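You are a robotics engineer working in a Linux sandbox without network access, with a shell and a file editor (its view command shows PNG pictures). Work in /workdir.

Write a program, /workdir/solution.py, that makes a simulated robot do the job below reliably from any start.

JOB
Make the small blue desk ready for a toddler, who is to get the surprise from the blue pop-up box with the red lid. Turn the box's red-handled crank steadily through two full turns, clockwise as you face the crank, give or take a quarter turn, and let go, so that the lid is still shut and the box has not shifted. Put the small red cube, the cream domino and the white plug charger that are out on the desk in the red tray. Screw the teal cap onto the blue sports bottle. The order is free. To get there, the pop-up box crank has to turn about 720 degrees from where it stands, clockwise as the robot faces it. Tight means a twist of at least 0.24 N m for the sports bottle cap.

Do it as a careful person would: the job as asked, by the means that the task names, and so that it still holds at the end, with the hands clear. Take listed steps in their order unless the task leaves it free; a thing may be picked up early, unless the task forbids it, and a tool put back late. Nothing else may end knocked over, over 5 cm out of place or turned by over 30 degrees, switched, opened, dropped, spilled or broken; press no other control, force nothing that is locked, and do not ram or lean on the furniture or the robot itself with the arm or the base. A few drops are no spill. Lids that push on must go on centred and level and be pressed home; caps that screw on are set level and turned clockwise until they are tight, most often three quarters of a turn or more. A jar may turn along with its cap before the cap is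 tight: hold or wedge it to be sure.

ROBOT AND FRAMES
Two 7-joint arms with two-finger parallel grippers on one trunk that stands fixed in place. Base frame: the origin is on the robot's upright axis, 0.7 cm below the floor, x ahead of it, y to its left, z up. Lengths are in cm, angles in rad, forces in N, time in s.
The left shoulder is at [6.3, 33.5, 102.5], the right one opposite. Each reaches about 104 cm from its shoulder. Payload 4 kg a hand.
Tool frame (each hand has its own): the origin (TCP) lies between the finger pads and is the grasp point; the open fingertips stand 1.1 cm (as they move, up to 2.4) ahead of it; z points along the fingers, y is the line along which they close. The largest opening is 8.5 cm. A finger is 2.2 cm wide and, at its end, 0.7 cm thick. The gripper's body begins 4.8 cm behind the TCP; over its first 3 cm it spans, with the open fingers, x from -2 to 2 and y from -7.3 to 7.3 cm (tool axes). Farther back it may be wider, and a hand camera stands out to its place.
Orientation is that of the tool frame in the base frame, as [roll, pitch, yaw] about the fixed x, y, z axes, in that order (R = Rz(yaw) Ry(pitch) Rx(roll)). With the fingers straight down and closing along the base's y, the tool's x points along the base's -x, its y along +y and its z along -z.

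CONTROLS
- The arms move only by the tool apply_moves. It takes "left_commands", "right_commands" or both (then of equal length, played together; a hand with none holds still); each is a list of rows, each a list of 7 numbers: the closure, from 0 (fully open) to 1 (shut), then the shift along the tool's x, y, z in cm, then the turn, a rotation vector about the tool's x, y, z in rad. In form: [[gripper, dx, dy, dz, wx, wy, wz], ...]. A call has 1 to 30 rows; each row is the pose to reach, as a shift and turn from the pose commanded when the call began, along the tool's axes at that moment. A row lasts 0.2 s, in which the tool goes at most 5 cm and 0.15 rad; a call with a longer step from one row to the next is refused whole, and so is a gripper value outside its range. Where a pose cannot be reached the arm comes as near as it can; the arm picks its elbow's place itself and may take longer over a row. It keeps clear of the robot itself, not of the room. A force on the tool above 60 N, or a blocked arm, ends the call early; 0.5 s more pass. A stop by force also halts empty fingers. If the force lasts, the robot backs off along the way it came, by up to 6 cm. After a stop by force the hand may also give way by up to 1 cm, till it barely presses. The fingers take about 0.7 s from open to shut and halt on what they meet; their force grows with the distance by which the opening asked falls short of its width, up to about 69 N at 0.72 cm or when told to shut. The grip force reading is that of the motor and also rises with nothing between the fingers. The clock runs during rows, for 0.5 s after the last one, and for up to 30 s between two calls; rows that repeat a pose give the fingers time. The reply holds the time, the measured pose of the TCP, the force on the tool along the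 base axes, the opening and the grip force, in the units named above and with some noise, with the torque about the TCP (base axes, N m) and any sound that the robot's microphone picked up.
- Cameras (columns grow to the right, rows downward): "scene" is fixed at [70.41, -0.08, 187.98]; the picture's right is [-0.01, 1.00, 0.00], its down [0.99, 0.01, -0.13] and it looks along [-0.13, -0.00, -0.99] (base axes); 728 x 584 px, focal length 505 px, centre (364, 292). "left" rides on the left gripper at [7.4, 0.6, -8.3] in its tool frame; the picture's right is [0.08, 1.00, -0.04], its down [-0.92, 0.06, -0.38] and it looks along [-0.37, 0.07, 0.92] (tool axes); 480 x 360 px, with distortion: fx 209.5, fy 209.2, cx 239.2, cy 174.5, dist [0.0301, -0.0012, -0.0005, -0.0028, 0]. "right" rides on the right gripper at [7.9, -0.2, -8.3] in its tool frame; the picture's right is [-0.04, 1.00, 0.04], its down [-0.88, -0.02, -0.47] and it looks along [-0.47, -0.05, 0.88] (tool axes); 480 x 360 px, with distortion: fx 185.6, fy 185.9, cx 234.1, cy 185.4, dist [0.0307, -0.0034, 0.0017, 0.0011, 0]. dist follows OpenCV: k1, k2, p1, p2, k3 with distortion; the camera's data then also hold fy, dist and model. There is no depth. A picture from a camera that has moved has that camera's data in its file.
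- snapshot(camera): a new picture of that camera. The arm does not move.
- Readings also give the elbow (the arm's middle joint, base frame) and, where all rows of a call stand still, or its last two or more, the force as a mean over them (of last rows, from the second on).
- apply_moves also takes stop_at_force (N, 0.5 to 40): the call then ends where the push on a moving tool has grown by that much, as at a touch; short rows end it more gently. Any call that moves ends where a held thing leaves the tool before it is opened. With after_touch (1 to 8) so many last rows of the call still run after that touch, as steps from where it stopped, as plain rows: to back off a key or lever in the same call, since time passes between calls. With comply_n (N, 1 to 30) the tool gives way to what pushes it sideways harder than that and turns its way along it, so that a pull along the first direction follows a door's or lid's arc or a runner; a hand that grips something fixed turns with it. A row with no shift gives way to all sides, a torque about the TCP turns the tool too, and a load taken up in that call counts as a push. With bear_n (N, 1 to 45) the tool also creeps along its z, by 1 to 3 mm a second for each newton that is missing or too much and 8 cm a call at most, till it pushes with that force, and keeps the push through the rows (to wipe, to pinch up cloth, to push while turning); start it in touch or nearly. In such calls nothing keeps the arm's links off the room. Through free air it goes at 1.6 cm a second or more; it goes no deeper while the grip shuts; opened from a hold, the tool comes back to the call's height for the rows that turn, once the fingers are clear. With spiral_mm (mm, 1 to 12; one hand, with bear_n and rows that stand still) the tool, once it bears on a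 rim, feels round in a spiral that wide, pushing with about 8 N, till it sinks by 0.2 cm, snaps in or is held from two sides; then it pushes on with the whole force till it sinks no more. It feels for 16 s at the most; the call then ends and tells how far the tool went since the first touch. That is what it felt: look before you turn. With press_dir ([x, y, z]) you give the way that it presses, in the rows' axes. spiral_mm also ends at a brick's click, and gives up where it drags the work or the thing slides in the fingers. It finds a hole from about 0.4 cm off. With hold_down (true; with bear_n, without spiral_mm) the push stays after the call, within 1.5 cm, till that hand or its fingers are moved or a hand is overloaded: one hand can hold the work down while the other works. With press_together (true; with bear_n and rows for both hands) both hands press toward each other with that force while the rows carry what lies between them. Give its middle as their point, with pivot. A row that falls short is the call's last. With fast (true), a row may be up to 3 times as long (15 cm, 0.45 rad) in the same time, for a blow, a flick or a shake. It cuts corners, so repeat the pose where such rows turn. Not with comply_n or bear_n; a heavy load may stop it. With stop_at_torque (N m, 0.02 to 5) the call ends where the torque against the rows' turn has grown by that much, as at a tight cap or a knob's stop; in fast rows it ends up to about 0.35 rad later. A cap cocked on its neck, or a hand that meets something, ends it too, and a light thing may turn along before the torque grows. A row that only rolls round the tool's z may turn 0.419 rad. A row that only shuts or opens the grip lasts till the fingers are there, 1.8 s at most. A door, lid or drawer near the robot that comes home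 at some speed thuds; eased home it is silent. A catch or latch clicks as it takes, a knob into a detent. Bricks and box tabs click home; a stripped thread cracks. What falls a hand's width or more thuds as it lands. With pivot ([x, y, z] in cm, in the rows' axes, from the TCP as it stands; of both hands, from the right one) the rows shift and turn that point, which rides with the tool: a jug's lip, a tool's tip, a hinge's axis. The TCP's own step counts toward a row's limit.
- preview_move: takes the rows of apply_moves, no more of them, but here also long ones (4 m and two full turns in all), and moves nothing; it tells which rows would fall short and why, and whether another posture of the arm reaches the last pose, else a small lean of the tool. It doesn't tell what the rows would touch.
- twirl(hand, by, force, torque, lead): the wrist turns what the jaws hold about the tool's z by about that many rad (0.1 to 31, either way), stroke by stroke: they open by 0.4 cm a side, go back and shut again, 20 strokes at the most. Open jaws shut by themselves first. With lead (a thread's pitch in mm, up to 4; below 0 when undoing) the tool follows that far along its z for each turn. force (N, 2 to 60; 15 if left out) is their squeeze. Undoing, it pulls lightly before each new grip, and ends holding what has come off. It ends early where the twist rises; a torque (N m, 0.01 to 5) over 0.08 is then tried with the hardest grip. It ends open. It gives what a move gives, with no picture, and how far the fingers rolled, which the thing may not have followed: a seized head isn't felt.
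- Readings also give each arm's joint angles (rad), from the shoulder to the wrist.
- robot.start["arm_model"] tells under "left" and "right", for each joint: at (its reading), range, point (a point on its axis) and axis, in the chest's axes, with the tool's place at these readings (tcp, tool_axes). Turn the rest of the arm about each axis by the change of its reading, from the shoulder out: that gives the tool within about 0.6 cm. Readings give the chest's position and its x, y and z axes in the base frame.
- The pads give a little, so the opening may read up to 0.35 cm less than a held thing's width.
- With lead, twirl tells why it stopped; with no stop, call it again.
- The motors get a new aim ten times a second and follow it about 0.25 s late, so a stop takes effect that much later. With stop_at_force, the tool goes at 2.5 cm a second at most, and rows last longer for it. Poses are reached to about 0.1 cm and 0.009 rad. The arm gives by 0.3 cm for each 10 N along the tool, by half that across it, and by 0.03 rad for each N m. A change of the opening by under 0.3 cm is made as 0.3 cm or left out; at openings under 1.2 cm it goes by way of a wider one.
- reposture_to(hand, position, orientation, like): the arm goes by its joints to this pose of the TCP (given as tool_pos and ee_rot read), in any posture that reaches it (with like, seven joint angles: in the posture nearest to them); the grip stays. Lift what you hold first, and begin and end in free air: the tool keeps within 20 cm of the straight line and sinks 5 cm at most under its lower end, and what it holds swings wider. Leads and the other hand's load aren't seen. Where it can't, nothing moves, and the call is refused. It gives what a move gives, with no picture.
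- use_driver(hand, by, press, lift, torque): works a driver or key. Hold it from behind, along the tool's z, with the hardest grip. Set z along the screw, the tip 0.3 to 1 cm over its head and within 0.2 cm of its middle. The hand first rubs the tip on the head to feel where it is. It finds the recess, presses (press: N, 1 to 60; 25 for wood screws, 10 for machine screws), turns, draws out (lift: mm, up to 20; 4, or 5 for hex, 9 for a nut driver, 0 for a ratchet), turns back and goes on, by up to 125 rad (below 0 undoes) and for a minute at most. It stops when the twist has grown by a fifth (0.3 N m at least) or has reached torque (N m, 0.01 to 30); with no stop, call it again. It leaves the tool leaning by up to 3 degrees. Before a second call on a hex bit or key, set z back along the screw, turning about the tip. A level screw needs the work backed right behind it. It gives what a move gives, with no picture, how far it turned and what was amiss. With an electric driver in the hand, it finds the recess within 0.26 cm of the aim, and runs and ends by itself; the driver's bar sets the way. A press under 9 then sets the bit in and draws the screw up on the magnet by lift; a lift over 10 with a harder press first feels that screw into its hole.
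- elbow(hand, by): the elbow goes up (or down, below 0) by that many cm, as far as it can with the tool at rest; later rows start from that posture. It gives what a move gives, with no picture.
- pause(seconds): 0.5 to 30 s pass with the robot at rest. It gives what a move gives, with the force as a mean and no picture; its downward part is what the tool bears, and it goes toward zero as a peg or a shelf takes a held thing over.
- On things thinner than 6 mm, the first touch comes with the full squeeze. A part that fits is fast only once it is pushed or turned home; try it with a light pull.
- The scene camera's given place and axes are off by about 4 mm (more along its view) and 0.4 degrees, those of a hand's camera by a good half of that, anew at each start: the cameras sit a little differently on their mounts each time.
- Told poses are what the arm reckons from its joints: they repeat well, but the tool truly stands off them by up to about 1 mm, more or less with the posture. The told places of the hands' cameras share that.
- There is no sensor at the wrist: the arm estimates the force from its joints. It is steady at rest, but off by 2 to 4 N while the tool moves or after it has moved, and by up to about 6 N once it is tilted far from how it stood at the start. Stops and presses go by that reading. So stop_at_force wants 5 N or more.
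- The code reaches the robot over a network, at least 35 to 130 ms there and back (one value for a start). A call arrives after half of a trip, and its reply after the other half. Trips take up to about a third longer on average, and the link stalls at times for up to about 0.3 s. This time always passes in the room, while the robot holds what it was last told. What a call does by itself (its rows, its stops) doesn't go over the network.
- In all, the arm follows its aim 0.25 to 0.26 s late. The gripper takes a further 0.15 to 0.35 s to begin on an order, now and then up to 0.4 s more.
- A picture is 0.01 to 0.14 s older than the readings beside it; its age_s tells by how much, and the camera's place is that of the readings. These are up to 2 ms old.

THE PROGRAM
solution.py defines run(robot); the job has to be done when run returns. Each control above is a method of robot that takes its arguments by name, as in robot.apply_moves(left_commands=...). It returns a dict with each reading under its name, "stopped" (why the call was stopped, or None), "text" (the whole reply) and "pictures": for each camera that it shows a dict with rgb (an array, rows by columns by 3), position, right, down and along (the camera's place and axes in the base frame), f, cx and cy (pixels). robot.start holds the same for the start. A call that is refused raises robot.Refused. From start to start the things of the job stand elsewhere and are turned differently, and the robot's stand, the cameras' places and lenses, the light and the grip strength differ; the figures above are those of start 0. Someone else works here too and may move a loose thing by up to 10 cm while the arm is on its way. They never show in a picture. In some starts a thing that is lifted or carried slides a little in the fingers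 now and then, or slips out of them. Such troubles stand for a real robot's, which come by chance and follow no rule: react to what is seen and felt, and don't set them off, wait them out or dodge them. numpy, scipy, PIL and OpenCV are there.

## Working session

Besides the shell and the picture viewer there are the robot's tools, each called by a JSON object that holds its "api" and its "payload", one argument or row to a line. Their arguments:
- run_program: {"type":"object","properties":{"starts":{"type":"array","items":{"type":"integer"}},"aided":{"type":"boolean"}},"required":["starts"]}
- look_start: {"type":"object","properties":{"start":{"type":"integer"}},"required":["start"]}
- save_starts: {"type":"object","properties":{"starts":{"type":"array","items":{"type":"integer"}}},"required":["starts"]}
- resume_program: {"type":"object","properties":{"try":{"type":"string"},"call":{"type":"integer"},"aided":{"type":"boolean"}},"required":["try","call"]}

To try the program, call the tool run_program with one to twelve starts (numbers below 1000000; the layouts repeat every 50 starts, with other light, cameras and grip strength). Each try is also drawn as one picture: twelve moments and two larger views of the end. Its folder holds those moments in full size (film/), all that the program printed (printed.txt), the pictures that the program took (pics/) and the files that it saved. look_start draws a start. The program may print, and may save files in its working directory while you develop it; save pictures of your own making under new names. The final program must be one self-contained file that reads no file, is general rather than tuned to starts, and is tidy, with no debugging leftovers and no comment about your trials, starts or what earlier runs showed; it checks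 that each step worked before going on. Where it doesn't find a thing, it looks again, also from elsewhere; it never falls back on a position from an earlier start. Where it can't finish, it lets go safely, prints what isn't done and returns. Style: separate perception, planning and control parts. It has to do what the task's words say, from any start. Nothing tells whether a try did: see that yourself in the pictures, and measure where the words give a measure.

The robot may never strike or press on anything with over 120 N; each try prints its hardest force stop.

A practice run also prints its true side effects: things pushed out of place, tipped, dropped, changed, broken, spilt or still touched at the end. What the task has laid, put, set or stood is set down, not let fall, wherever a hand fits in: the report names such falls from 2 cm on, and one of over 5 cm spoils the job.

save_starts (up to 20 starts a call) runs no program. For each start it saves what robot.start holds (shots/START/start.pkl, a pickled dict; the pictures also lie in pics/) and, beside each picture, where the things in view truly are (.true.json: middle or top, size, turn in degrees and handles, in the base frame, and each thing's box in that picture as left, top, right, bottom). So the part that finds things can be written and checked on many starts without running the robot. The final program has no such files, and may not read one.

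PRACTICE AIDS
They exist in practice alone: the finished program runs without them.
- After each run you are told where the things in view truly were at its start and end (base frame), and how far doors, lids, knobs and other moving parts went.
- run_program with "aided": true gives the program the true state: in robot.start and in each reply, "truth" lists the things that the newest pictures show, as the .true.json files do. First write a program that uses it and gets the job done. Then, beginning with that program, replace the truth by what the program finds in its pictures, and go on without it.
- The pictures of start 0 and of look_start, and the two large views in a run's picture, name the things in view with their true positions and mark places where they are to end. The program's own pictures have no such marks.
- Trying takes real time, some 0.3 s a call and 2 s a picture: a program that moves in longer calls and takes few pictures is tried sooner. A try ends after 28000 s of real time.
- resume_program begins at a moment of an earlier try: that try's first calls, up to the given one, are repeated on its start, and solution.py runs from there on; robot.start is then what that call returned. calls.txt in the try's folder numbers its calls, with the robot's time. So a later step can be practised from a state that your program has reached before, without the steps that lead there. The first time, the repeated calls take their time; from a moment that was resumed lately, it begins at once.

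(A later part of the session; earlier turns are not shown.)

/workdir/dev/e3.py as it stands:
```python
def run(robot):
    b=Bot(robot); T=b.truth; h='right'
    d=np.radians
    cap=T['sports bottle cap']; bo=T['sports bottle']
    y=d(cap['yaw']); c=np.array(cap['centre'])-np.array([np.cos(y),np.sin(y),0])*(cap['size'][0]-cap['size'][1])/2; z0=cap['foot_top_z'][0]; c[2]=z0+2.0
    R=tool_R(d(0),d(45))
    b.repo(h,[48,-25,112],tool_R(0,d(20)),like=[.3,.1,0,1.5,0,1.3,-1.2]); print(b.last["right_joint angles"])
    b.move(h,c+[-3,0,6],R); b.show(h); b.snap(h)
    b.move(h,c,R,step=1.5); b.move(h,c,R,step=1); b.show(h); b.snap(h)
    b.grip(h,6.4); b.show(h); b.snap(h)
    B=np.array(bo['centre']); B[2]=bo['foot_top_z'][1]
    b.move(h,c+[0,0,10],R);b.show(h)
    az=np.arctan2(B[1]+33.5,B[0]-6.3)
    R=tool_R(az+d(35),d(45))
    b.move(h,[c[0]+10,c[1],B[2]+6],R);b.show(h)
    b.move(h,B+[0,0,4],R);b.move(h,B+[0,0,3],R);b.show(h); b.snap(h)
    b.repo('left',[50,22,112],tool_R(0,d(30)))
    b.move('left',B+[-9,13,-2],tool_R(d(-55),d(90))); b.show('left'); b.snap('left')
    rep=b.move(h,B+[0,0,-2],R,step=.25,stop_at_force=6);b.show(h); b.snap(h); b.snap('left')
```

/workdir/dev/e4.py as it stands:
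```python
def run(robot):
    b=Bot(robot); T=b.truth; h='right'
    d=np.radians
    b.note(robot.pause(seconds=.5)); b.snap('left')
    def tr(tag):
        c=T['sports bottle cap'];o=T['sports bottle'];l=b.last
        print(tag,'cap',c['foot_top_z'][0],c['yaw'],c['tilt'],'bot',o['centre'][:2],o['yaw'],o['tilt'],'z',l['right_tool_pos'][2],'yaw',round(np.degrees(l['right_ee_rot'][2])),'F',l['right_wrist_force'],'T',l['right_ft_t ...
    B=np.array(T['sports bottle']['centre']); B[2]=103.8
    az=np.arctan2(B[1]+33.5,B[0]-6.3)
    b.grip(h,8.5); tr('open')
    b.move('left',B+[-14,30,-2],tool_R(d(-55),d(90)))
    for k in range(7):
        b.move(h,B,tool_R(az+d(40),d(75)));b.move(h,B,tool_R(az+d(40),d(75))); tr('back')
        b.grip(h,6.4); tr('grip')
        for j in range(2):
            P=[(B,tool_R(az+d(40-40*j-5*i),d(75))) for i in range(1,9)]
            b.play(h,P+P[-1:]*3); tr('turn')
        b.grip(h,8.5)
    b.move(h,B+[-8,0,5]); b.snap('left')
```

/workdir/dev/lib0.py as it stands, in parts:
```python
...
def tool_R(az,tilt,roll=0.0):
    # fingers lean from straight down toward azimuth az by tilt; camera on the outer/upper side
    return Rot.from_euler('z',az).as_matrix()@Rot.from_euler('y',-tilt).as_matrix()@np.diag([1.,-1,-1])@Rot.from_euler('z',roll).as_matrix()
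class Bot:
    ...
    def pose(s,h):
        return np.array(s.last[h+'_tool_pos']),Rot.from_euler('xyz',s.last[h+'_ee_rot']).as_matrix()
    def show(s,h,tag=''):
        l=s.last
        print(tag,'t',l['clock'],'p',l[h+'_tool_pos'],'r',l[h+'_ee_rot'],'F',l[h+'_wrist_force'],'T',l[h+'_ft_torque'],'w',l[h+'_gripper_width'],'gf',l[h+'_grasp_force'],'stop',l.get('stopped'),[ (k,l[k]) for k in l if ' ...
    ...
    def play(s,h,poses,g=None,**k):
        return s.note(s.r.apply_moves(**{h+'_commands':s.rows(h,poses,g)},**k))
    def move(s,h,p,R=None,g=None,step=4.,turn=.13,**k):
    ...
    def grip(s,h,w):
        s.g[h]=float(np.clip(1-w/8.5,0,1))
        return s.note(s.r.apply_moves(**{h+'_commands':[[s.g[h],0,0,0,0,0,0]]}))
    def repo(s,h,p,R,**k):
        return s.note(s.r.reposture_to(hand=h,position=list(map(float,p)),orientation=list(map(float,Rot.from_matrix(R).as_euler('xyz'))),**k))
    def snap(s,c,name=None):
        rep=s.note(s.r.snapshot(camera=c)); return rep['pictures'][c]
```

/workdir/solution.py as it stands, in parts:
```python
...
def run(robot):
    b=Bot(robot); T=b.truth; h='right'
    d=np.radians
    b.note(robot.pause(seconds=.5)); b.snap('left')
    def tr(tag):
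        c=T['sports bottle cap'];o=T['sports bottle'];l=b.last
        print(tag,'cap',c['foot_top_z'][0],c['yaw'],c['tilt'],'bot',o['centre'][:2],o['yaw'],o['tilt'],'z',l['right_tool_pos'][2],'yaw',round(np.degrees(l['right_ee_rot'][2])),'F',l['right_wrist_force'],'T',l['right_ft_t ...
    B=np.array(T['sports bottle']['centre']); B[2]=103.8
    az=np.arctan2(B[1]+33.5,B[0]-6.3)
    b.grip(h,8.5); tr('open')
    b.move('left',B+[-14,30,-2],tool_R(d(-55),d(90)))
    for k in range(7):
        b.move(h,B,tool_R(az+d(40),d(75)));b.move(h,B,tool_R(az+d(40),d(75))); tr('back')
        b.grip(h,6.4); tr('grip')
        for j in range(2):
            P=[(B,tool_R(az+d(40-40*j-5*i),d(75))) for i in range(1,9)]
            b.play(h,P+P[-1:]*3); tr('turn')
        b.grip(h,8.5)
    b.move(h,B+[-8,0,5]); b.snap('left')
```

{"api": "resume_program", "payload": {
  "try": "005_start0",
  "call": 17,
  "aided": true
}}

```text
start 0: the program ran to its end; ended at 135 s after 48 calls; force stops 0; side effects: none; picture: runs/006_start0/film.png
truly, at the start (base frame, cm): pop-up box crank middle [50.6, -0.9, 86.8], turned to 0.0 degrees (shut 0.0, open 360.0); cube block middle [69.3, 8.8, 78.2], turned -135.0 degrees; domino tray middle [59.9, 28.9, 77.9], turned -28.0 degrees; domino middle [67.8, 36.6, 77.0], turned 175.0 degrees; domino tray top [59.9, 28.9, 77.0], turned -28.0 degrees; plug charger middle [57.6, 41.5, 77.9], turned -42.0 degrees; sports bottle middle [82.4, -19.0, 90.2], turned -172.0 degrees; pop-up box lid middle [60.2, -0.7, 90.7], turned to 0.5 degrees (shut 0.0, open 115.0); pop-up box middle [60.2, -0.9, 83.5], turned 180.0 degrees; sports bottle cap middle [57.0, -22.4, 79.4], turned -90.0 degrees
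truly, at the end (base frame, cm): pop-up box crank middle [50.6, -0.9, 86.8], turned to 0.0 degrees (shut 0.0, open 360.0); cube block middle [69.3, 8.8, 78.2], turned -135.0 degrees; domino tray middle [59.9, 28.9, 77.9], turned -28.0 degrees; domino middle [67.8, 36.6, 77.0], turned 175.0 degrees; plug charger middle [57.6, 41.5, 77.9], turned -42.0 degrees; sports bottle middle [82.4, -20.1, 90.2], turned -124.0 degrees; sports bottle cap middle [82.2, -19.9, 104.7], turned 120.0 degrees; pop-up box lid middle [60.2, -0.7, 90.7], turned to 0.1 degrees (shut 0.0, open 115.0); pop-up box middle [60.2, -0.9, 83.5], turned 180.0 degrees; router middle [85.5, 29.8, 86.3], turned -87.0 degrees; small desk middle [73.9, 6.0, 38.6], turned -90.0 degrees
truly, parts that move: pop-up box crank turns from 0 (shut) to 360 (open) degrees: 0 at the start, 0 to 0 on the way, 0 at the end; pop-up box lid turns from 0 (shut) to 115 (open) degrees: 0.5 at the start, 0.1 to 0.5 on the way, 0.1 at the end; small desk drawer slides from 0 (shut) to 318 (open) mm: 0 at the start, 0 to 0 on the way, 0 at the end
1.9, -1.2, -0.1] T 0.12 w 7.07  []
back cap 102.1 -124.0 0 bot [82.5, -18.9] 168.0 0 z 103.88 yaw 50 F [0.5, 1.0, -1.9] T -0.11 w 8.53  []
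grip cap 102.1 -124.0 0 bot [82.6, -18.9] 168.0 0 z 103.86 yaw 50 F [0.1, 1.3, -1.7] T -0.1 w 7.05  []
turn cap 102.0 -164.0 0 bot [82.6, -19.1] 152.0 0 z 103.85 yaw 11 F [-0.2, -0.6, 1.9] T -0.18 w 7.05  []
turn cap 102.0 156.0 0 bot [82.6, -19.1] 141.0 0 z 103.81 yaw -30 F [1.4, -1.5, 2.2] T 0.02 w 7.05  []
back cap 102.0 155.0 0 bot [82.6, -19.1] 141.0 0 z 103.77 yaw 50 F [0.3, 1.6, -1.6] T -0.2 w 8.53  []
grip cap 102.0 155.0 0 bot [82.5, -19.1] 141.0 0 z 103.76 yaw 50 F [0.7, 0.8, -1.5] T -0.14 w 6.99  []
turn cap 102.0 115.0 1 bot [82.5, -19.0] 121.0 1 z 103.77 yaw 10 F [0.6, 0.4, -1.6] T -0.28 w 6.99  []
turn cap 102.0 76.0 1 bot [82.4, -19.2] 81.0 1 z 103.84 yaw -29 F [2.2, -1.0, -0.9] T -0.06 w 6.99  []
back cap 102.0 75.0 0 bot [82.3, -19.3] 81.0 0 z 103.76 yaw 51 F [-0.1, 2.3, -2.0] T -0.2 w 8.53  []
grip cap 102.0 75.0 0 bot [82.2, -19.3] 81.0 0 z 103.77 yaw 52 F [1.0, 1.5, -2.9] T -0.12 w 6.97  []
turn cap 102.0 35.0 0 bot [82.0, -19.1] 62.0 0 z 103.74 yaw 12 F [0.0, 0.6, -1.1] T -0.24 w 6.97  []
turn cap 102.0 -4.0 1 bot [82.1, -18.7] 33.0 1 z 103.78 yaw -30 F [1.2, -1.3, 0.3] T 0.11 w 6.97  []
back cap 102.0 -4.0 0 bot [82.0, -18.6] 33.0 0 z 103.85 yaw 52 F [1.0, 1.7, -1.5] T 0.03 w 8.53  []
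grip cap 101.9 -4.0 1 bot [82.3, -18.6] 33.0 1 z 103.91 yaw 52 F [-0.5, 2.0, 1.0] T -0.06 w 7.05  []
turn cap 101.9 -44.0 1 bot [82.7, -18.8] 23.0 1 z 103.85 yaw 12 F [1.3, 1.4, 0.7] T -0.13 w 7.05  []
turn cap 101.8 -84.0 1 bot [82.8, -18.9] 19.0 1 z 103.83 yaw -29 F [2.2, -0.5, 3.6] T -0.07 w 7.05  []
back cap 101.9 -83.0 0 bot [83.0, -18.6] 19.0 0 z 103.61 yaw 52 F [0.3, 1.8, -2.3] T -0.34 w 8.53  []
grip cap 101.9 -83.0 0 bot [82.9, -18.5] 19.0 0 z 103.76 yaw 52 F [-0.2, 0.4, -0.3] T -0.43 w 7.05  []
turn cap 101.9 -122.0 0 bot [83.2, -18.9] -7.0 0 z 103.74 yaw 12 F [0.4, -0.7, -1.4] T -0.02 w 7.05  []
turn cap 101.8 -163.0 0 bot [83.1, -19.3] -47.0 0 z 103.75 yaw -29 F [2.6, -0.7, -0.3] T -0.11 w 7.07  []
back cap 101.9 -161.0 0 bot [83.3, -19.1] -45.0 0 z 103.83 yaw 51 F [1.1, 0.5, -2.3] T 0.01 w 8.53  []
grip cap 101.8 -161.0 2 bot [83.1, -18.7] -45.0 2 z 103.76 yaw 52 F [0.6, 1.0, -2.9] T -0.09 w 7.13  []
turn cap 101.9 160.0 2 bot [83.1, -19.2] -84.0 2 z 103.81 yaw 10 F [1.0, 0.6, -2.7] T -0.14 w 7.07  []
turn cap 101.9 120.0 2 bot [82.7, -19.6] -124.0 2 z 103.8 yaw -30 F [1.9, -1.0, -1.2] T -0.09 w 7.07  []
```

```bash
cd /workdir; D=$(ls -d runs/* | tail -1); head -14 $D/printed.txt
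```

```text
open cap 102.1 -44.0 0 bot [82.4, -19.0] -172.0 0 z 104.24 yaw 46 F [-0.8, 0.8, -1.5] T -0.16 w 8.53  []
back cap 102.1 -44.0 0 bot [82.4, -19.0] -172.0 0 z 103.81 yaw 52 F [-0.3, 2.1, -2.8] T -0.28 w 8.53  []
grip cap 102.1 -44.0 0 bot [82.5, -19.0] -172.0 0 z 103.82 yaw 52 F [-0.8, 1.9, -2.9] T -0.3 w 7.07  []
turn cap 102.1 -84.0 0 bot [82.4, -19.0] 172.0 0 z 103.79 yaw 12 F [-0.8, 0.3, -1.0] T -0.11 w 7.07  []
turn cap 102.1 -124.0 0 bot [82.5, -18.9] 168.0 0 z 103.8 yaw -30 F [1.9, -1.2, -0.1] T 0.12 w 7.07  []
back cap 102.1 -124.0 0 bot [82.5, -18.9] 168.0 0 z 103.88 yaw 50 F [0.5, 1.0, -1.9] T -0.11 w 8.53  []
grip cap 102.1 -124.0 0 bot [82.6, -18.9] 168.0 0 z 103.86 yaw 50 F [0.1, 1.3, -1.7] T -0.1 w 7.05  []
turn cap 102.0 -164.0 0 bot [82.6, -19.1] 152.0 0 z 103.85 yaw 11 F [-0.2, -0.6, 1.9] T -0.18 w 7.05  []
turn cap 102.0 156.0 0 bot [82.6, -19.1] 141.0 0 z 103.81 yaw -30 F [1.4, -1.5, 2.2] T 0.02 w 7.05  []
back cap 102.0 155.0 0 bot [82.6, -19.1] 141.0 0 z 103.77 yaw 50 F [0.3, 1.6, -1.6] T -0.2 w 8.53  []
grip cap 102.0 155.0 0 bot [82.5, -19.1] 141.0 0 z 103.76 yaw 50 F [0.7, 0.8, -1.5] T -0.14 w 6.99  []
turn cap 102.0 115.0 1 bot [82.5, -19.0] 121.0 1 z 103.77 yaw 10 F [0.6, 0.4, -1.6] T -0.28 w 6.99  []
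turn cap 102.0 76.0 1 bot [82.4, -19.2] 81.0 1 z 103.84 yaw -29 F [2.2, -1.0, -0.9] T -0.06 w 6.99  []
back cap 102.0 75.0 0 bot [82.3, -19.3] 81.0 0 z 103.76 yaw 51 F [-0.1, 2.3, -2.0] T -0.2 w 8.53  []
```

```bash
cd /workdir; python3 - <<'E'
s=open('dev/e4.py').read()
i=s.index("    for k in range(7)")
s=s[:i]+'''    for k in range(7):
        B[:2]=T['sports bottle']['centre'][:2]
        b.move(h,B,tool_R(az+d(40),d(80)));b.move(h,B,tool_R(az+d(40),d(80)))
        b.grip(h,0)
        b.move(h,B-[0,0,.5],tool_R(az+d(40),d(80)),step=.1); tr('press')
        for j in range(2):
            p0,R0=b.pose(h)
            P=[(p0,Rot.from_euler('z',d(-5*i)).as_matrix()@R0) for i in range(1,9)]
            b.play(h,P+P[-1:]*3); tr('turn')
        b.move(h,B,step=.2)
        b.grip(h,8.5)
    b.move(h,B+[-8,0,5]); b.snap('left')
'''
s=s.replace("o['yaw'],o['tilt'],","o['yaw'],o['tilt'],'rel',(c['yaw']-o['yaw'])%360,")
open('dev/e5.py','w').write(s)
E
cat dev/lib0.py dev/e5.py > solution.py
```

```text
(no output)
```

{"api": "resume_program", "payload": {
  "try": "005_start0",
  "call": 17,
  "aided": true
}}

```text
start 0: the program ran to its end; ended at 149 s after 62 calls; force stops 0; side effects: the hand isn't clear of sports bottle/cap; picture: runs/007_start0/film.png
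truly, at the start (base frame, cm): pop-up box crank middle [50.6, -0.9, 86.8], turned to 0.0 degrees (shut 0.0, open 360.0); cube block middle [69.3, 8.8, 78.2], turned -135.0 degrees; domino tray middle [59.9, 28.9, 77.9], turned -28.0 degrees; domino middle [67.8, 36.6, 77.0], turned 175.0 degrees; domino tray top [59.9, 28.9, 77.0], turned -28.0 degrees; plug charger middle [57.6, 41.5, 77.9], turned -42.0 degrees; sports bottle middle [82.4, -19.0, 90.2], turned -172.0 degrees; pop-up box lid middle [60.2, -0.7, 90.7], turned to 0.5 degrees (shut 0.0, open 115.0); pop-up box middle [60.2, -0.9, 83.5], turned 180.0 degrees; sports bottle cap middle [57.0, -22.4, 79.4], turned -90.0 degrees
truly, at the end (base frame, cm): pop-up box crank middle [50.6, -0.9, 86.8], turned to 0.0 degrees (shut 0.0, open 360.0); cube block middle [69.3, 8.8, 78.2], turned -135.0 degrees; domino tray middle [59.9, 28.9, 77.9], turned -28.0 degrees; domino middle [67.8, 36.6, 77.0], turned 175.0 degrees; plug charger middle [57.6, 41.5, 77.9], turned -42.0 degrees; sports bottle middle [81.4, -18.7, 90.2], turned -101.0 degrees; sports bottle cap middle [81.2, -18.5, 104.7], turned 138.0 degrees; pop-up box lid middle [60.2, -0.7, 90.7], turned to 0.1 degrees (shut 0.0, open 115.0); pop-up box middle [60.2, -0.9, 83.5], turned 180.0 degrees; router middle [85.5, 29.8, 86.3], turned -87.0 degrees; small desk middle [73.9, 6.0, 38.6], turned -90.0 degrees
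truly, parts that move: pop-up box crank turns from 0 (shut) to 360 (open) degrees: 0 at the start, 0 to 0 on the way, 0 at the end; pop-up box lid turns from 0 (shut) to 115 (open) degrees: 0.5 at the start, 0.1 to 0.5 on the way, 0.1 at the end
open cap 102.1 -41.0 0 bot [82.4, -19.0] -172.0 0 rel 131.0 z 104.23 yaw 46 F [-0.4, 0.8, -1.7] T -0.2 w 8.48  []
press cap 102.1 -41.0 0 bot [82.4, -19.0] -172.0 0 rel 131.0 z 103.87 yaw 51 F [-0.1, 0.8, 5.5] T -0.12 w 7.13  []
turn cap 102.1 -80.0 0 bot [82.4, -19.0] -174.0 0 rel 94.0 z 103.83 yaw 12 F [0.2, 0.8, 6.1] T -0.4 w 7.13  []
turn cap 102.0 -121.0 0 bot [82.4, -19.0] -175.0 0 rel 54.0 z 103.79 yaw -28 F [1.5, -1.9, 5.8] T 0.06 w 7.13  []
press cap 102.1 -121.0 0 bot [82.5, -19.0] -175.0 0 rel 54.0 z 103.86 yaw 52 F [-0.8, -0.3, 4.7] T -0.25 w 7.07  []
turn cap 102.0 -160.0 0 bot [82.5, -18.9] -176.0 0 rel 16.0 z 103.81 yaw 11 F [0.0, -0.2, 4.1] T -0.09 w 7.07  []
turn cap 102.0 160.0 0 bot [82.5, -18.9] -177.0 0 rel 337.0 z 103.76 yaw -28 F [1.5, -0.5, 5.4] T 0.05 w 7.07  []
press cap 102.0 159.0 0 bot [82.6, -18.8] -178.0 0 rel 337.0 z 103.81 yaw 53 F [-1.6, -0.3, 4.5] T -0.15 w 7.05  []
turn cap 101.9 119.0 0 bot [82.6, -18.7] 180.0 0 rel 299.0 z 103.75 yaw 13 F [2.2, 1.2, 4.2] T -0.04 w 7.05  []
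turn cap 101.9 79.0 0 bot [82.6, -18.8] 179.0 0 rel 260.0 z 103.73 yaw -27 F [2.3, 0.7, 4.8] T -0.03 w 7.07  []
press cap 101.9 79.0 0 bot [82.6, -18.7] 179.0 0 rel 260.0 z 103.77 yaw 50 F [0.2, 0.9, 3.0] T -0.37 w 6.99  []
turn cap 101.8 39.0 0 bot [82.6, -18.6] 157.0 0 rel 242.0 z 103.76 yaw 11 F [0.1, 1.3, 2.8] T -0.07 w 6.99  []
turn cap 101.8 -1.0 0 bot [82.6, -18.7] 119.0 0 rel 240.0 z 103.76 yaw -28 F [2.2, -1.7, 4.1] T 0.05 w 6.99  []
press cap 101.8 -1.0 0 bot [82.6, -18.7] 118.0 0 rel 241.0 z 103.74 yaw 51 F [0.0, 0.0, 2.8] T -0.14 w 6.97  []
turn cap 101.8 -41.0 0 bot [82.6, -18.6] 78.0 0 rel 241.0 z 103.74 yaw 10 F [-0.3, 0.1, 3.0] T -0.09 w 6.97  []
turn cap 101.8 -82.0 0 bot [82.6, -18.7] 39.0 0 rel 239.0 z 103.75 yaw -30 F [1.1, -1.1, 4.4] T 0.02 w 6.97  []
press cap 101.8 -82.0 0 bot [82.6, -18.6] 38.0 0 rel 240.0 z 103.74 yaw 50 F [0.4, 2.4, 1.6] T -0.12 w 6.99  []
turn cap 101.8 -122.0 0 bot [82.6, -18.9] -2.0 0 rel 240.0 z 103.72 yaw 11 F [0.6, 0.0, 3.2] T -0.05 w 6.99  []
turn cap 101.8 -161.0 0 bot [82.6, -18.8] -41.0 0 rel 240.0 z 103.74 yaw -29 F [2.4, -0.2, 4.8] T -0.05 w 6.99  []
press cap 101.8 -161.0 0 bot [82.6, -18.8] -41.0 0 rel 240.0 z 103.76 yaw 51 F [-1.1, 0.6, 3.0] T -0.3 w 7.07  []
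turn cap 101.8 159.0 0 bot [82.6, -18.7] -81.0 0 rel 240.0 z 103.76 yaw 11 F [-1.4, -0.3, 3.9] T -0.07 w 7.07  []
turn cap 101.8 119.0 0 bot [82.6, -18.8] -121.0 0 rel 240.0 z 103.75 yaw -29 F [2.2, -0.7, 5.1] T 0.04 w 7.07  []
```

```bash
cd /workdir; python3 - <<'E'
s=open('dev/e5.py').read()
i=s.index("    b.grip(h,8.5); tr('open')")
s=s[:i]+'''    B[2]=103.7
    for depth in (0,1.5,2.2):
        B[:2]=T['sports bottle']['centre'][:2]
        b.move(h,B+[-1,0,0],tool_R(az+d(0),d(80)))
        b.move(h,B,tool_R(az+d(20),d(80)));b.move(h,B,tool_R(az+d(20),d(80)))
        if depth: b.grip(h,0)
        b.move(h,B-[0,0,depth],tool_R(az+d(20),d(80)),step=.3)
        for j in range(3):
            p0,R0=b.pose(h)
            P=[(p0,Rot.from_euler('z',d(-3*i)).as_matrix()@R0) for i in range(1,6)]
            b.play(h,P+P[-1:]*4); tr('turn%s'%depth)
        b.move(h,B,step=.2)
        b.grip(h,8.5)
    B[:2]=T['sports bottle']['centre'][:2]
    RL=tool_R(d(-50),d(75)); L=B-[0,0,8]
    b.move(h,B,tool_R(az+d(40),d(80)));b.move(h,B,tool_R(az+d(40),d(80)))
    b.move('left',L-RL[:,2]*8,RL);b.move('left',L-RL[:,2]*6,RL);b.move('left',L,RL,step=.7); b.grip('left',0); b.show('left')
    b.grip(h,0); tr('g')
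    for j in range(13):
        p0,R0=b.pose(h)
        P=[(p0,Rot.from_euler('z',d(-1*i)).as_matrix()@R0) for i in range(1,4)]
        b.play(h,P+P[-1:]*4); tr(b.last['left_ft_torque'][2])
    b.grip(h,8.5); b.grip('left',8.5)
'''
s=s.replace("'z',l['right_tool_pos'][2],'yaw',round(np.degrees(l['right_ee_rot'][2])),","")
open('dev/e6.py','w').write(s)
E
cat dev/lib0.py dev/e6.py > solution.py
```

```text
(no output)
```

{"api": "resume_program", "payload": {
  "try": "007_start0",
  "call": 52,
  "aided": true
}}

```text
start 0: the program ran to its end; ended at 190 s after 53 calls; force stops 0; side effects: sports bottle/cap is still touched; picture: runs/008_start0/film.png
truly, at the start (base frame, cm): pop-up box crank middle [50.6, -0.9, 86.8], turned to 0.0 degrees (shut 0.0, open 360.0); cube block middle [69.3, 8.8, 78.2], turned -135.0 degrees; domino tray middle [59.9, 28.9, 77.9], turned -28.0 degrees; domino middle [67.8, 36.6, 77.0], turned 175.0 degrees; domino tray top [59.9, 28.9, 77.0], turned -28.0 degrees; plug charger middle [57.6, 41.5, 77.9], turned -42.0 degrees; sports bottle middle [82.4, -19.0, 90.2], turned -172.0 degrees; pop-up box lid middle [60.2, -0.7, 90.7], turned to 0.5 degrees (shut 0.0, open 115.0); pop-up box middle [60.2, -0.9, 83.5], turned 180.0 degrees; sports bottle cap middle [57.0, -22.4, 79.4], turned -90.0 degrees
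truly, at the end (base frame, cm): pop-up box crank middle [50.6, -0.9, 86.8], turned to 0.0 degrees (shut 0.0, open 360.0); cube block middle [69.3, 8.8, 78.2], turned -135.0 degrees; domino tray middle [59.9, 28.9, 77.9], turned -28.0 degrees; domino middle [67.8, 36.6, 77.0], turned 175.0 degrees; domino tray top [59.9, 28.9, 77.0], turned -28.0 degrees; plug charger middle [57.6, 41.5, 77.9], turned -42.0 degrees; sports bottle middle [83.0, -17.3, 90.2], turned 44.0 degrees; sports bottle cap middle [83.0, -17.6, 104.7], turned -88.0 degrees; pop-up box lid middle [60.2, -0.7, 90.7], turned to 0.1 degrees (shut 0.0, open 115.0); pop-up box middle [60.2, -0.9, 83.5], turned 180.0 degrees; small desk middle [73.9, 6.0, 38.6], turned -90.0 degrees
truly, parts that move: pop-up box crank turns from 0 (shut) to 360 (open) degrees: 0 at the start, 0 to 0 on the way, 0 at the end; pop-up box lid turns from 0 (shut) to 115 (open) degrees: 0.5 at the start, 0.1 to 0.5 on the way, 0.1 at the end
turn0 cap 101.8 1.0 0 bot [82.5, -18.5] 127.0 0 rel 234.0 F [0.9, 1.1, -1.4] T -0.17 w 8.53  []
turn0 cap 101.8 1.0 0 bot [82.5, -18.5] 127.0 0 rel 234.0 F [1.2, -0.1, -0.4] T -0.13 w 8.53  []
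turn0 cap 101.8 1.0 0 bot [82.5, -18.5] 127.0 0 rel 234.0 F [0.7, -0.7, -0.9] T 0.14 w 8.53  []
turn1.5 cap 101.8 -13.0 0 bot [82.4, -18.4] 118.0 0 rel 229.0 F [-0.8, -0.5, 14.7] T 0.16 w 6.99  []
turn1.5 cap 101.8 -28.0 0 bot [82.4, -18.4] 103.0 0 rel 229.0 F [0.5, 1.5, 14.8] T -0.13 w 7.05  []
turn1.5 cap 101.8 -43.0 0 bot [82.4, -18.4] 89.0 0 rel 228.0 F [2.1, -1.9, 15.2] T 0.09 w 6.99  []
turn2.2 cap 101.8 -57.0 0 bot [82.3, -18.3] 81.0 0 rel 222.0 F [-1.6, 0.6, 20.7] T 0.07 w 6.99  []
turn2.2 cap 101.8 -73.0 0 bot [82.3, -18.3] 69.0 0 rel 218.0 F [-2.3, 0.3, 21.3] T 0.01 w 6.99  []
turn2.2 cap 101.8 -88.0 0 bot [82.4, -18.3] 54.0 0 rel 218.0 F [0.0, 0.1, 21.5] T 0.16 w 6.99  []
 t 159.4 p [82.4, -18.28, 95.63] r [-3.138, -1.309, -0.875] F [-4.7, 3.1, 2.6] T [0.35, 0.16, 0.48] w 7.56 gf 67.0 stop None []
g cap 101.8 -88.0 0 bot [82.4, -18.3] 54.0 0 rel 218.0 F [0.5, 0.5, -2.5] T -0.25 w 7.13  []
-1.0 cap 101.8 -89.0 0 bot [82.3, -18.3] 53.0 0 rel 218.0 F [2.0, -1.7, -3.2] T 0.79 w 7.07  []
-0.42 cap 101.8 -90.0 0 bot [82.3, -18.4] 52.0 0 rel 218.0 F [2.6, 0.8, -1.0] T 0.38 w 7.07  []
-0.6 cap 101.8 -90.0 0 bot [82.2, -18.4] 52.0 0 rel 218.0 F [4.3, 1.0, -2.1] T 0.62 w 7.05  []
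-0.63 cap 101.8 -90.0 0 bot [82.2, -18.4] 51.0 0 rel 219.0 F [2.6, 0.3, -1.7] T 0.7 w 6.99  []
-1.54 cap 101.8 -92.0 0 bot [82.2, -18.5] 50.0 0 rel 218.0 F [1.0, 2.8, -3.3] T 1.32 w 6.99  []
-1.51 cap 101.8 -93.0 0 bot [82.2, -18.4] 49.0 0 rel 218.0 F [2.2, 2.5, -3.4] T 1.66 w 6.97  []
-1.84 cap 101.8 -95.0 0 bot [82.2, -18.4] 47.0 0 rel 218.0 F [2.8, 2.3, -2.1] T 1.97 w 6.97  []
-1.94 cap 101.8 -97.0 0 bot [82.2, -18.4] 45.0 0 rel 218.0 F [2.3, 1.7, -3.8] T 2.34 w 6.97  []
-2.63 cap 101.9 -98.0 0 bot [82.2, -18.5] 44.0 0 rel 218.0 F [0.8, 3.4, -3.0] T 2.7 w 6.97  []
-2.96 cap 101.8 -100.0 0 bot [82.1, -18.4] 43.0 0 rel 217.0 F [-0.4, 3.4, -3.4] T 3.19 w 6.99  []
-2.35 cap 101.8 -99.0 0 bot [82.2, -18.4] 43.0 0 rel 218.0 F [3.2, 1.5, -3.2] T 2.57 w 7.07  []
-2.27 cap 101.8 -99.0 0 bot [82.2, -18.3] 43.0 0 rel 218.0 F [3.0, 0.3, -3.3] T 2.63 w 7.07  []
-2.59 cap 101.8 -99.0 0 bot [82.2, -18.2] 43.0 1 rel 218.0 F [2.5, -0.5, -1.6] T 2.93 w 7.13  []
```

```bash
cd /workdir; python3 -c "
import pickle
for s in range(0,20,3):
    d=pickle.load(open(f'shots/{s}/start.pkl','rb')); print(s,d['left_joint angles'],d['right_joint angles'],d['left_ee_rot'][2],d['right_ee_rot'][2],d['pictures']['left']['f'],d['pictures']['right']['f'],d['pictures']['left']['along'][0],d['pictures']['right']['along'][0])
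"; cat > dev/e7.py <<'E'
def run(robot):
    b=Bot(robot); T=b.truth; d=np.radians
    c=T['pop-up box crank']; H=np.array(c['handles'][0]); ax=np.array(c['axis']); ax/=np.linalg.norm(ax); az=np.arctan2(ax[1],ax[0]); r=H[2]-c['pivot'][2]
    h='left' if H[1]<0 else 'right'; o='right' if h=='left' else 'left'; sg=1 if h=='left' else -1
    b.repo(o,[35,-sg*62,116],tool_R(-sg*d(45),d(20)),like=[-.8,.3,0,1.5,0,1.2,-.3]); print(b.last[o+'_joint angles'])
    b.repo(h,[48,sg*15,116],tool_R(0,d(20)),like=[.4,.3,0,1.5,0,1.2,-.3]); print(b.last[h+'_joint angles'])
    be=d(35); R=tool_R(az,np.pi/2-be); k=r/3.7; rh=.83*k; L=3.2*k; ov=2.2*k
    up=np.array([0,0,1.]); rt=np.cross(ax,up)
    # fingertip corners relative to TCP (along axis, up)
    lead=2.4*np.cos(be)+1.1*np.sin(be); ztop=-2.4*np.sin(be)+1.1*np.cos(be)+ov*np.tan(be); zlow=-2.4*np.sin(be)-1.1*np.cos(be); hw=.8
    C=H-up*r+ax*(-L/2+ov-lead)
    corners=[(hw,zlow),(-hw,zlow),(-hw,ztop),(hw,ztop)]
    def tcp(a):
        q=int(np.floor(a/90)); f=a-90*q
        if f<50: n=d(90*q+90*f/50); cn=np.array(corners[q%4])
        else: n=d(90*q+90); u=(f-50)/40; cn=(1-u)*np.array(corners[q%4])+u*np.array(corners[(q+1)%4])
        p=r*np.array([np.sin(d(a)),np.cos(d(a))])-cn-rh*np.array([np.cos(n),-np.sin(n)])
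        return C+rt*p[0]+up*p[1]
    b.move(h,tcp(-20)-ax*4+up*12,R,g=1); b.move(h,tcp(-20)-ax*4,R); b.move(h,tcp(-20),R,step=1);b.move(h,tcp(-20),R); b.show(h); print(b.last[h+'_joint angles'],b.last[h+'_elbow'])
    b.snap(h)
    A=np.arange(-20,721,5.)[1:]
    for i in range(0,len(A),30):
        b.play(h,[(tcp(a),R) for a in A[i:i+30]]); print(A[i:i+30][-1],T['pop-up box crank']['now'],T['pop-up box lid']['centre'],np.round(b.pose(h)[0]-tcp(A[i:i+30][-1]),2),b.last['stopped'])
    b.move(h,b.pose(h)[0]-rt*.4,R);b.move(h,b.pose(h)[0]-ax*4,R); b.move(h,[48,sg*15,116],tool_R(0,d(20)))
    if h=='left' and abs(H[1])<1:
        b.move('left',[60,10,116],tool_R(0,d(110)));b.snap('left');b.move('left',[60,10,128],tool_R(0,d(110)));b.snap('left')
        b.move('left',[55,0,112],tool_R(d(-90),d(100)))
        b.move('right',[55,-14,112],tool_R(0,0),g=.55);b.snap('left');pickle.dump(b.pose('right'),open('a.pkl','wb'))
        b.move('right',[55,-14,112],tool_R(d(-90),0));b.snap('left');pickle.dump(b.pose('right'),open('b.pkl','wb'))
E
cat dev/lib0.py dev/e7.py > solution.py
```

```text
0 [0.525, -0.04, 0.052, 1.435, 0.002, 1.744, 2.669] [0.588, 0.197, -0.112, 1.306, 0.021, 1.641, 2.445] -3.14 -3.14 209.5 185.6 0.3766 0.4697
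3 [-0.798, 0.365, -1.515, 1.452, 0.367, 1.66, 2.463] [0.024, 0.394, -0.709, 1.426, 0.257, 1.414, 2.405] -3.14 -3.141 203.2 206.6 0.4764 0.4339
6 [0.752, 0.374, 1.223, 1.492, -0.351, 1.52, -2.674] [0.325, 0.412, -0.375, 1.358, 0.15, 1.4, 2.445] 3.14 -3.142 222.4 188.3 0.4121 0.392
9 [0.429, 0.073, -0.143, 1.29, 0.01, 1.778, 2.571] [-0.487, 0.271, -1.101, 1.386, 0.243, 1.628, 2.557] -3.141 -3.14 209.4 231.7 0.4012 0.37
12 [-0.867, 0.557, -1.799, 1.566, 0.546, 1.695, 2.248] [0.318, 0.368, -0.351, 1.241, 0.124, 1.553, 2.492] 3.141 3.141 202.8 204.6 0.3939 0.4889
15 [0.401, 0.394, -0.284, 1.131, 0.108, 1.63, 2.482] [1.916, -0.585, 1.285, 1.562, 0.567, 1.731, 2.559] 3.141 3.14 217.7 197.6 0.4668 0.4324
18 [0.852, 0.415, -0.014, 1.056, 0.005, 1.669, 2.274] [-0.211, -0.017, 0.101, 1.333, 0.003, 1.826, -2.829] -3.14 3.141 234.0 183.5 0.4013 0.3948
```

{"api": "run_program", "payload": {
  "starts": [0,18,19],
  "aided": true
}}

```text
start 0: the program ran to its end; ended at 74 s after 24 calls; force stops 0; side effects: none; picture: runs/009_start0/film.png
truly, at the start (base frame, cm): pop-up box crank middle [50.6, -0.9, 86.8], turned to 0.0 degrees (shut 0.0, open 360.0); cube block middle [69.3, 8.8, 78.2], turned -135.0 degrees; domino tray middle [59.9, 28.9, 77.9], turned -28.0 degrees; domino middle [67.8, 36.6, 77.0], turned 175.0 degrees; domino tray top [59.9, 28.9, 77.0], turned -28.0 degrees; plug charger middle [57.6, 41.5, 77.9], turned -42.0 degrees; sports bottle middle [82.4, -19.0, 90.2], turned -172.0 degrees; pop-up box lid middle [60.2, -0.7, 90.7], turned to 0.5 degrees (shut 0.0, open 115.0); pop-up box middle [60.2, -0.9, 83.5], turned 180.0 degrees; sports bottle cap middle [57.0, -22.4, 79.4], turned -90.0 degrees
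truly, at the end (base frame, cm): pop-up box crank middle [51.2, -0.9, 81.2], turned to 534.3 degrees (shut 0.0, open 360.0); cube block middle [69.3, 8.8, 78.2], turned -135.0 degrees; domino tray middle [59.9, 28.9, 77.9], turned -28.0 degrees; domino middle [67.8, 36.6, 77.0], turned 175.0 degrees; domino tray top [59.9, 28.9, 77.0], turned -28.0 degrees; plug charger middle [57.6, 41.5, 77.9], turned -42.0 degrees; sports bottle middle [82.4, -19.0, 90.2], turned -172.0 degrees; pop-up box lid middle [60.8, -0.7, 90.7], turned to 0.1 degrees (shut 0.0, open 115.0); pop-up box middle [60.8, -0.9, 83.5], turned 178.0 degrees; sports bottle cap middle [57.0, -22.4, 79.4], turned -90.0 degrees
truly, parts that move: pop-up box crank turns from 0 (shut) to 360 (open) degrees: 0 at the start, 0 to 534.3 on the way, 534.3 at the end; pop-up box lid turns from 0 (shut) to 115 (open) degrees: 0.5 at the start, 0.1 to 0.5 on the way, 0.1 at the end; small desk drawer slides from 0 (shut) to 318 (open) mm: 0 at the start, 0 to 0 on the way, 0 at the end
[-0.681, -0.028, 0.105, 1.58, 0.003, 1.239, 0.003]
[0.583, 0.113, 0.077, 1.431, 0.166, 1.295, -0.527]
 t 23.8 p [47.84, 2.01, 88.14] r [-3.135, -0.958, -0.007] F [-3.1, -0.6, -0.5] T [0.02, -0.01, 0.42] w 0.0 gf 55.8 stop None []
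[1.339, 0.672, 0.358, 2.187, 1.848, 0.634, -2.852] [12.59, 7.51, 135.29]
130.0 128.3 [60.1, -0.7, 90.7] [-0.01 -0.01 -0.09] None
280.0 272.2 [60.5, -0.7, 90.7] [-0.06  0.01  0.04] None
430.0 432.4 [60.8, -0.7, 90.7] [ 0.05 -0.08 -0.04] None
580.0 534.3 [60.8, -0.7, 90.7] [ 0.04 -0.    0.01] None
720.0 534.3 [60.8, -0.7, 90.7] [-0.06  0.03  0.06] None

start 18: the program crashed; ended at 28 s after 9 calls; force stops 0; side effects: jack crank is still touched; picture: runs/009_start18/film.png
truly, at the start (base frame, cm): pop-up box crank middle [43.4, -32.3, 86.0], turned to 0.0 degrees (shut 0.0, open 360.0); cube block middle [70.7, -23.5, 77.3], turned -132.0 degrees; domino tray middle [48.4, -9.3, 77.1], turned 125.0 degrees; domino middle [66.1, -8.4, 76.2], turned 134.0 degrees; domino tray top [48.4, -9.3, 76.2], turned 125.0 degrees; plug charger middle [54.9, 9.2, 77.0], turned 45.0 degrees; sports bottle middle [71.2, -40.9, 88.8], turned 167.0 degrees; pop-up box lid middle [53.0, -33.2, 90.0], turned to 0.5 degrees (shut 0.0, open 115.0)
truly, at the end (base frame, cm): pop-up box crank middle [43.3, -32.9, 86.0], turned to 0.1 degrees (shut 0.0, open 360.0); cube block middle [70.7, -23.5, 77.3], turned -132.0 degrees; domino tray middle [48.4, -9.3, 77.1], turned 125.0 degrees; domino middle [66.1, -8.4, 76.2], turned 134.0 degrees; domino tray top [48.4, -9.3, 76.2], turned 125.0 degrees; plug charger middle [54.9, 9.2, 77.0], turned 45.0 degrees; sports bottle middle [71.2, -40.9, 88.8], turned 167.0 degrees; pop-up box lid middle [52.9, -33.5, 89.9], turned to 0.0 degrees (shut 0.0, open 115.0); pop-up box middle [52.9, -33.7, 82.7], turned 175.0 degrees; sports bottle cap middle [47.3, -54.4, 78.5], turned -97.0 degrees; small desk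 drawer middle [57.9, -27.0, 64.0], slid to 0.0 (shut 0.0, open 32.0); small desk middle [67.5, -28.2, 37.6], turned -97.0 degrees
truly, parts that move: pop-up box crank turns from 0 (shut) to 360 (open) degrees: 0 at the start, 0 to 0.1 on the way, 0.1 at the end; pop-up box lid turns from 0 (shut) to 115 (open) degrees: 0.5 at the start, 0 to 0.5 on the way, 0 at the end; small desk drawer slides from 0 (shut) to 320 (open) mm: 0 at the start, 0 to 0 on the way, 0 at the end
[-0.754, -0.021, 0.035, 1.574, -0.002, 1.244, 0.003]
[0.613, 0.11, 0.112, 1.436, 0.161, 1.29, -0.524]
 t 25.2 p [40.96, -29.1, 87.3] r [3.135, -0.964, -0.122] F [-0.7, -0.2, -2.0] T [-0.24, -0.53, -0.11] w 0.0 gf 75.2 stop None []
[1.454, 1.004, 0.096, 1.265, 1.148, 0.941, -2.047] [10.71, -2.19, 125.11]
130.0 0.1 [52.9, -33.5, 89.9] [0.62 5.15 6.04] None
Traceback (most recent call last):
  File "solution.py", line 65, in run
    b.play(h,[(tcp(a),R) for a in A[i:i+30]]); print(A[i:i+30][-1],T['pop-up box crank']['now'],T['pop-up box lid']['centre'],np.round(b.pose(h)[0]-tcp(A[i:i+30][-1]),2),b.last['stopped'])
    ~~~~~~^^^^^^^^^^^^^^^^^^^^^^^^^^^^^^^^^^^
  File "solution.py", line 25, in play
    return s.note(s.r.apply_moves(**{h+'_commands':s.rows(h,poses,g)},**k))
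                  ~~~~~~~~~~~~~~~^^^^^^^^^^^^^^^^^^^^^^^^^^^^^^^^^^^^^^^^^
Refused: row 1 steps farther than a row can; nothing moved

start 19: the program ran to its end; ended at 62 s after 15 calls; force stops 0; side effects: none; picture: runs/009_start19/film.png
truly, at the start (base frame, cm): pop-up box crank middle [54.5, 15.3, 74.9], turned to 0.0 degrees (shut 0.0, open 360.0); cube block middle [81.5, 13.2, 67.2], turned 27.0 degrees; domino tray middle [61.7, 38.2, 67.0], turned 170.0 degrees; domino middle [56.8, 53.1, 66.3], turned -134.0 degrees; domino tray top [61.7, 38.2, 66.3], turned 170.0 degrees; plug charger middle [60.9, 28.7, 67.0], turned -72.0 degrees; sports bottle middle [86.9, -1.3, 77.6], turned -8.0 degrees; pop-up box lid middle [62.8, 16.2, 78.3], turned to 0.5 degrees (shut 0.0, open 115.0); pop-up box middle [62.8, 16.0, 71.9], turned -175.0 degrees
truly, at the end (base frame, cm): pop-up box crank middle [55.3, 13.8, 73.1], turned to 434.2 degrees (shut 0.0, open 360.0); cube block middle [81.5, 13.2, 67.2], turned 27.0 degrees; domino tray middle [61.7, 38.2, 67.0], turned 170.0 degrees; domino middle [56.8, 53.1, 66.3], turned -134.0 degrees; domino tray top [61.7, 38.2, 66.3], turned 170.0 degrees; plug charger middle [60.9, 28.7, 67.0], turned -72.0 degrees; sports bottle middle [86.9, -1.3, 77.6], turned -8.0 degrees
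truly, parts that move: pop-up box crank turns from 0 (shut) to 360 (open) degrees: 0 at the start, 0 to 434.2 on the way, 434.2 at the end; pop-up box lid turns from 0 (shut) to 115 (open) degrees: 0.5 at the start, 0 to 0.5 on the way, 0 at the end; small desk drawer slides from 0 (shut) to 277 (open) mm: 0 at the start, 0 to 0 on the way, 0 at the end
[-0.719, -0.024, 0.07, 1.58, 0.0, 1.241, 0.002]
[0.599, 0.113, 0.094, 1.433, 0.164, 1.293, -0.525]
 t 24.3 p [51.49, 17.72, 76.2] r [3.142, -0.958, 0.085] F [1.1, 0.0, 0.5] T [0.03, 0.27, -0.24] w 0.0 gf 70.2 stop None []
[1.375, 1.121, 0.339, 1.55, 1.456, 0.571, -2.508] [13.99, 4.09, 120.59]
130.0 125.8 [62.8, 16.2, 78.2] [-0.   -0.06 -0.14] None
280.0 277.3 [63.0, 16.3, 78.2] [ 0.02 -0.01  0.07] None
430.0 426.2 [63.6, 16.5, 78.2] [0.05 0.03 0.05] None
580.0 434.2 [63.6, 16.6, 78.2] [ 0.02 -0.03 -0.04] None
720.0 434.2 [63.6, 16.6, 78.2] [-0.04  0.07  0.03] None
```

```bash
cd /workdir; ls runs/009_start0 runs/009_start0/pics | tr '\n' ' '; cat > dev/ov.py <<'E'
import json,pickle,cv2,numpy as np,glob
F=sorted(glob.glob('runs/009_start0/pics/*left.png'))[-4:]
ims=[cv2.imread(f) for f in F]
def proj(c,P):
    M=np.array([c['right'],c['down'],c['along']]); q=(np.array(P)-c['position'])@M.T
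    K=np.array([[c['f'],0,c['cx']],[0,c['fy'],c['cy']],[0,0,1]])
    return cv2.projectPoints(q.reshape(-1,1,3),np.zeros(3),np.zeros(3),K,np.array(c['dist'],float))[0].reshape(-1,2)
out=[]
for i,n,ax in((2,'a',0),(3,'b',1)):
    c=json.load(open(F[i][:-3]+'json')); p,R=pickle.load(open(f'runs/009_start0/{n}.pkl','rb'))
    im=cv2.resize((255*(ims[i]/255.)**.6).astype(np.uint8),None,fx=2,fy=2,interpolation=cv2.INTER_CUBIC)
    for u in range(-8,14,2):
        for z in range(-22,5,2):
            q=proj(c,p+R[:,ax]*u+R[:,2]*z)[0]*2
            cv2.circle(im,tuple(q.astype(int)),2,(0,0,255) if u==0 or z%10==0 else (0,255,0),-1)
    out.append(im[0:560,240:720])
cv2.imwrite('v/a.png',np.vstack([np.hstack(ims[:2]),np.hstack(out)]))
for f in F[:2]: print(open(f[:-3]+'json').read()[:200])
E
python3 dev/ov.py
```

```text
runs/009_start0: a.pkl b.pkl calls.txt film film.png pics printed.txt solution.py  runs/009_start0/pics: 000_left.json 000_left.png 000_right.json 000_right.png 000_scene.json 000_scene.png 010_left.json 010_left.png 026_left.json 026_left.png 028_left.json 028_left.png 032_left.json 032_left.png 034_left.json 034_left.png {"position": [49.84, 9.57, 120.07], "right": [-0.0736, -0.9952, 0.0638], "down": [-0.0381, -0.061, -0.9974], "along": [0.9965, -0.0758, -0.0334], "f": 209.5, "cx": 239.2, "cy": 174.5, "fy": 209.2, "di
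{"position": [49.76, 9.53, 132.16], "right": [-0.0568, -0.9969, 0.0546], "down": [-0.0401, -0.0524, -0.9978], "along": [0.9976, -0.0588, -0.037], "f": 209.5, "cx": 239.2, "cy": 174.5, "fy": 209.2, "di
```

View /workdir/v/a.png

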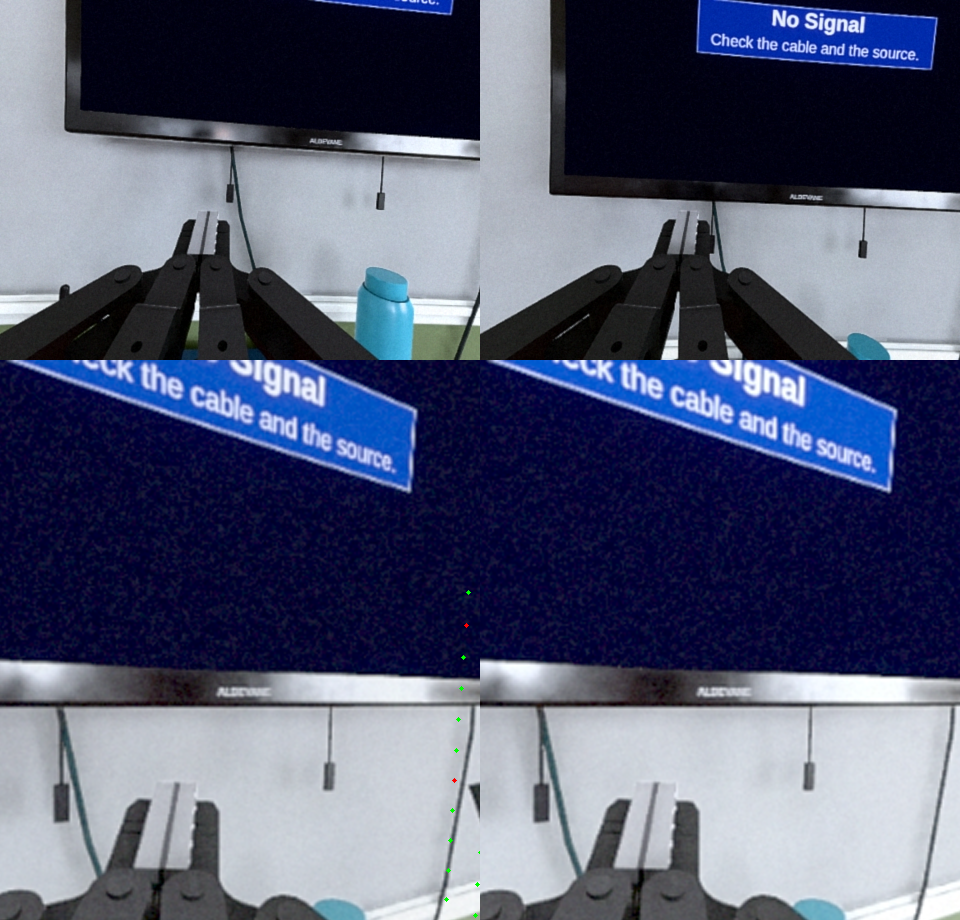

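```bash
cd /workdir; python3 - <<'E'
import json,pickle,cv2,numpy as np,glob
from scipy.spatial.transform import Rotation as Rot
exec(open('dev/ov.py').read().split('out=[]')[0])
out=[]
for f,p,r,ax,crop,sc in (('runs/004_start0/pics/024_left',[82.46,-19,102.35],[3.134,-1.138,.805],0,(10,190,190,390),3.5),('runs/009_start0/pics/000_scene',[32.18, 19.6, 119.09],[-3.14, 0.002, -3.14],1,(0,110,450,590),5.7)):
    c=json.load(open(f+'.json')); c.setdefault('fy',c['f']); c.setdefault('dist',[0]*5); R=Rot.from_euler('xyz',r).as_matrix()
    im=cv2.resize((255*(cv2.imread(f+'.png')/255.)**.6).astype(np.uint8),None,fx=sc,fy=sc,interpolation=cv2.INTER_CUBIC)
    for u in range(-8,14,2):
        for z in range(-22,5,2):
            q=(proj(c,p+R[:,ax]*u+R[:,2]*z)[0])*sc
            cv2.circle(im,tuple(q.astype(int)),2,(0,0,255) if u==0 or z%10==0 else (0,255,0),-1)
    a=[int(v*sc) for v in crop]; out.append(im[a[0]:a[1],a[2]:a[3]][:620])
cv2.imwrite('v/a.png',np.hstack(out))
E
```

```text
(no output)
```

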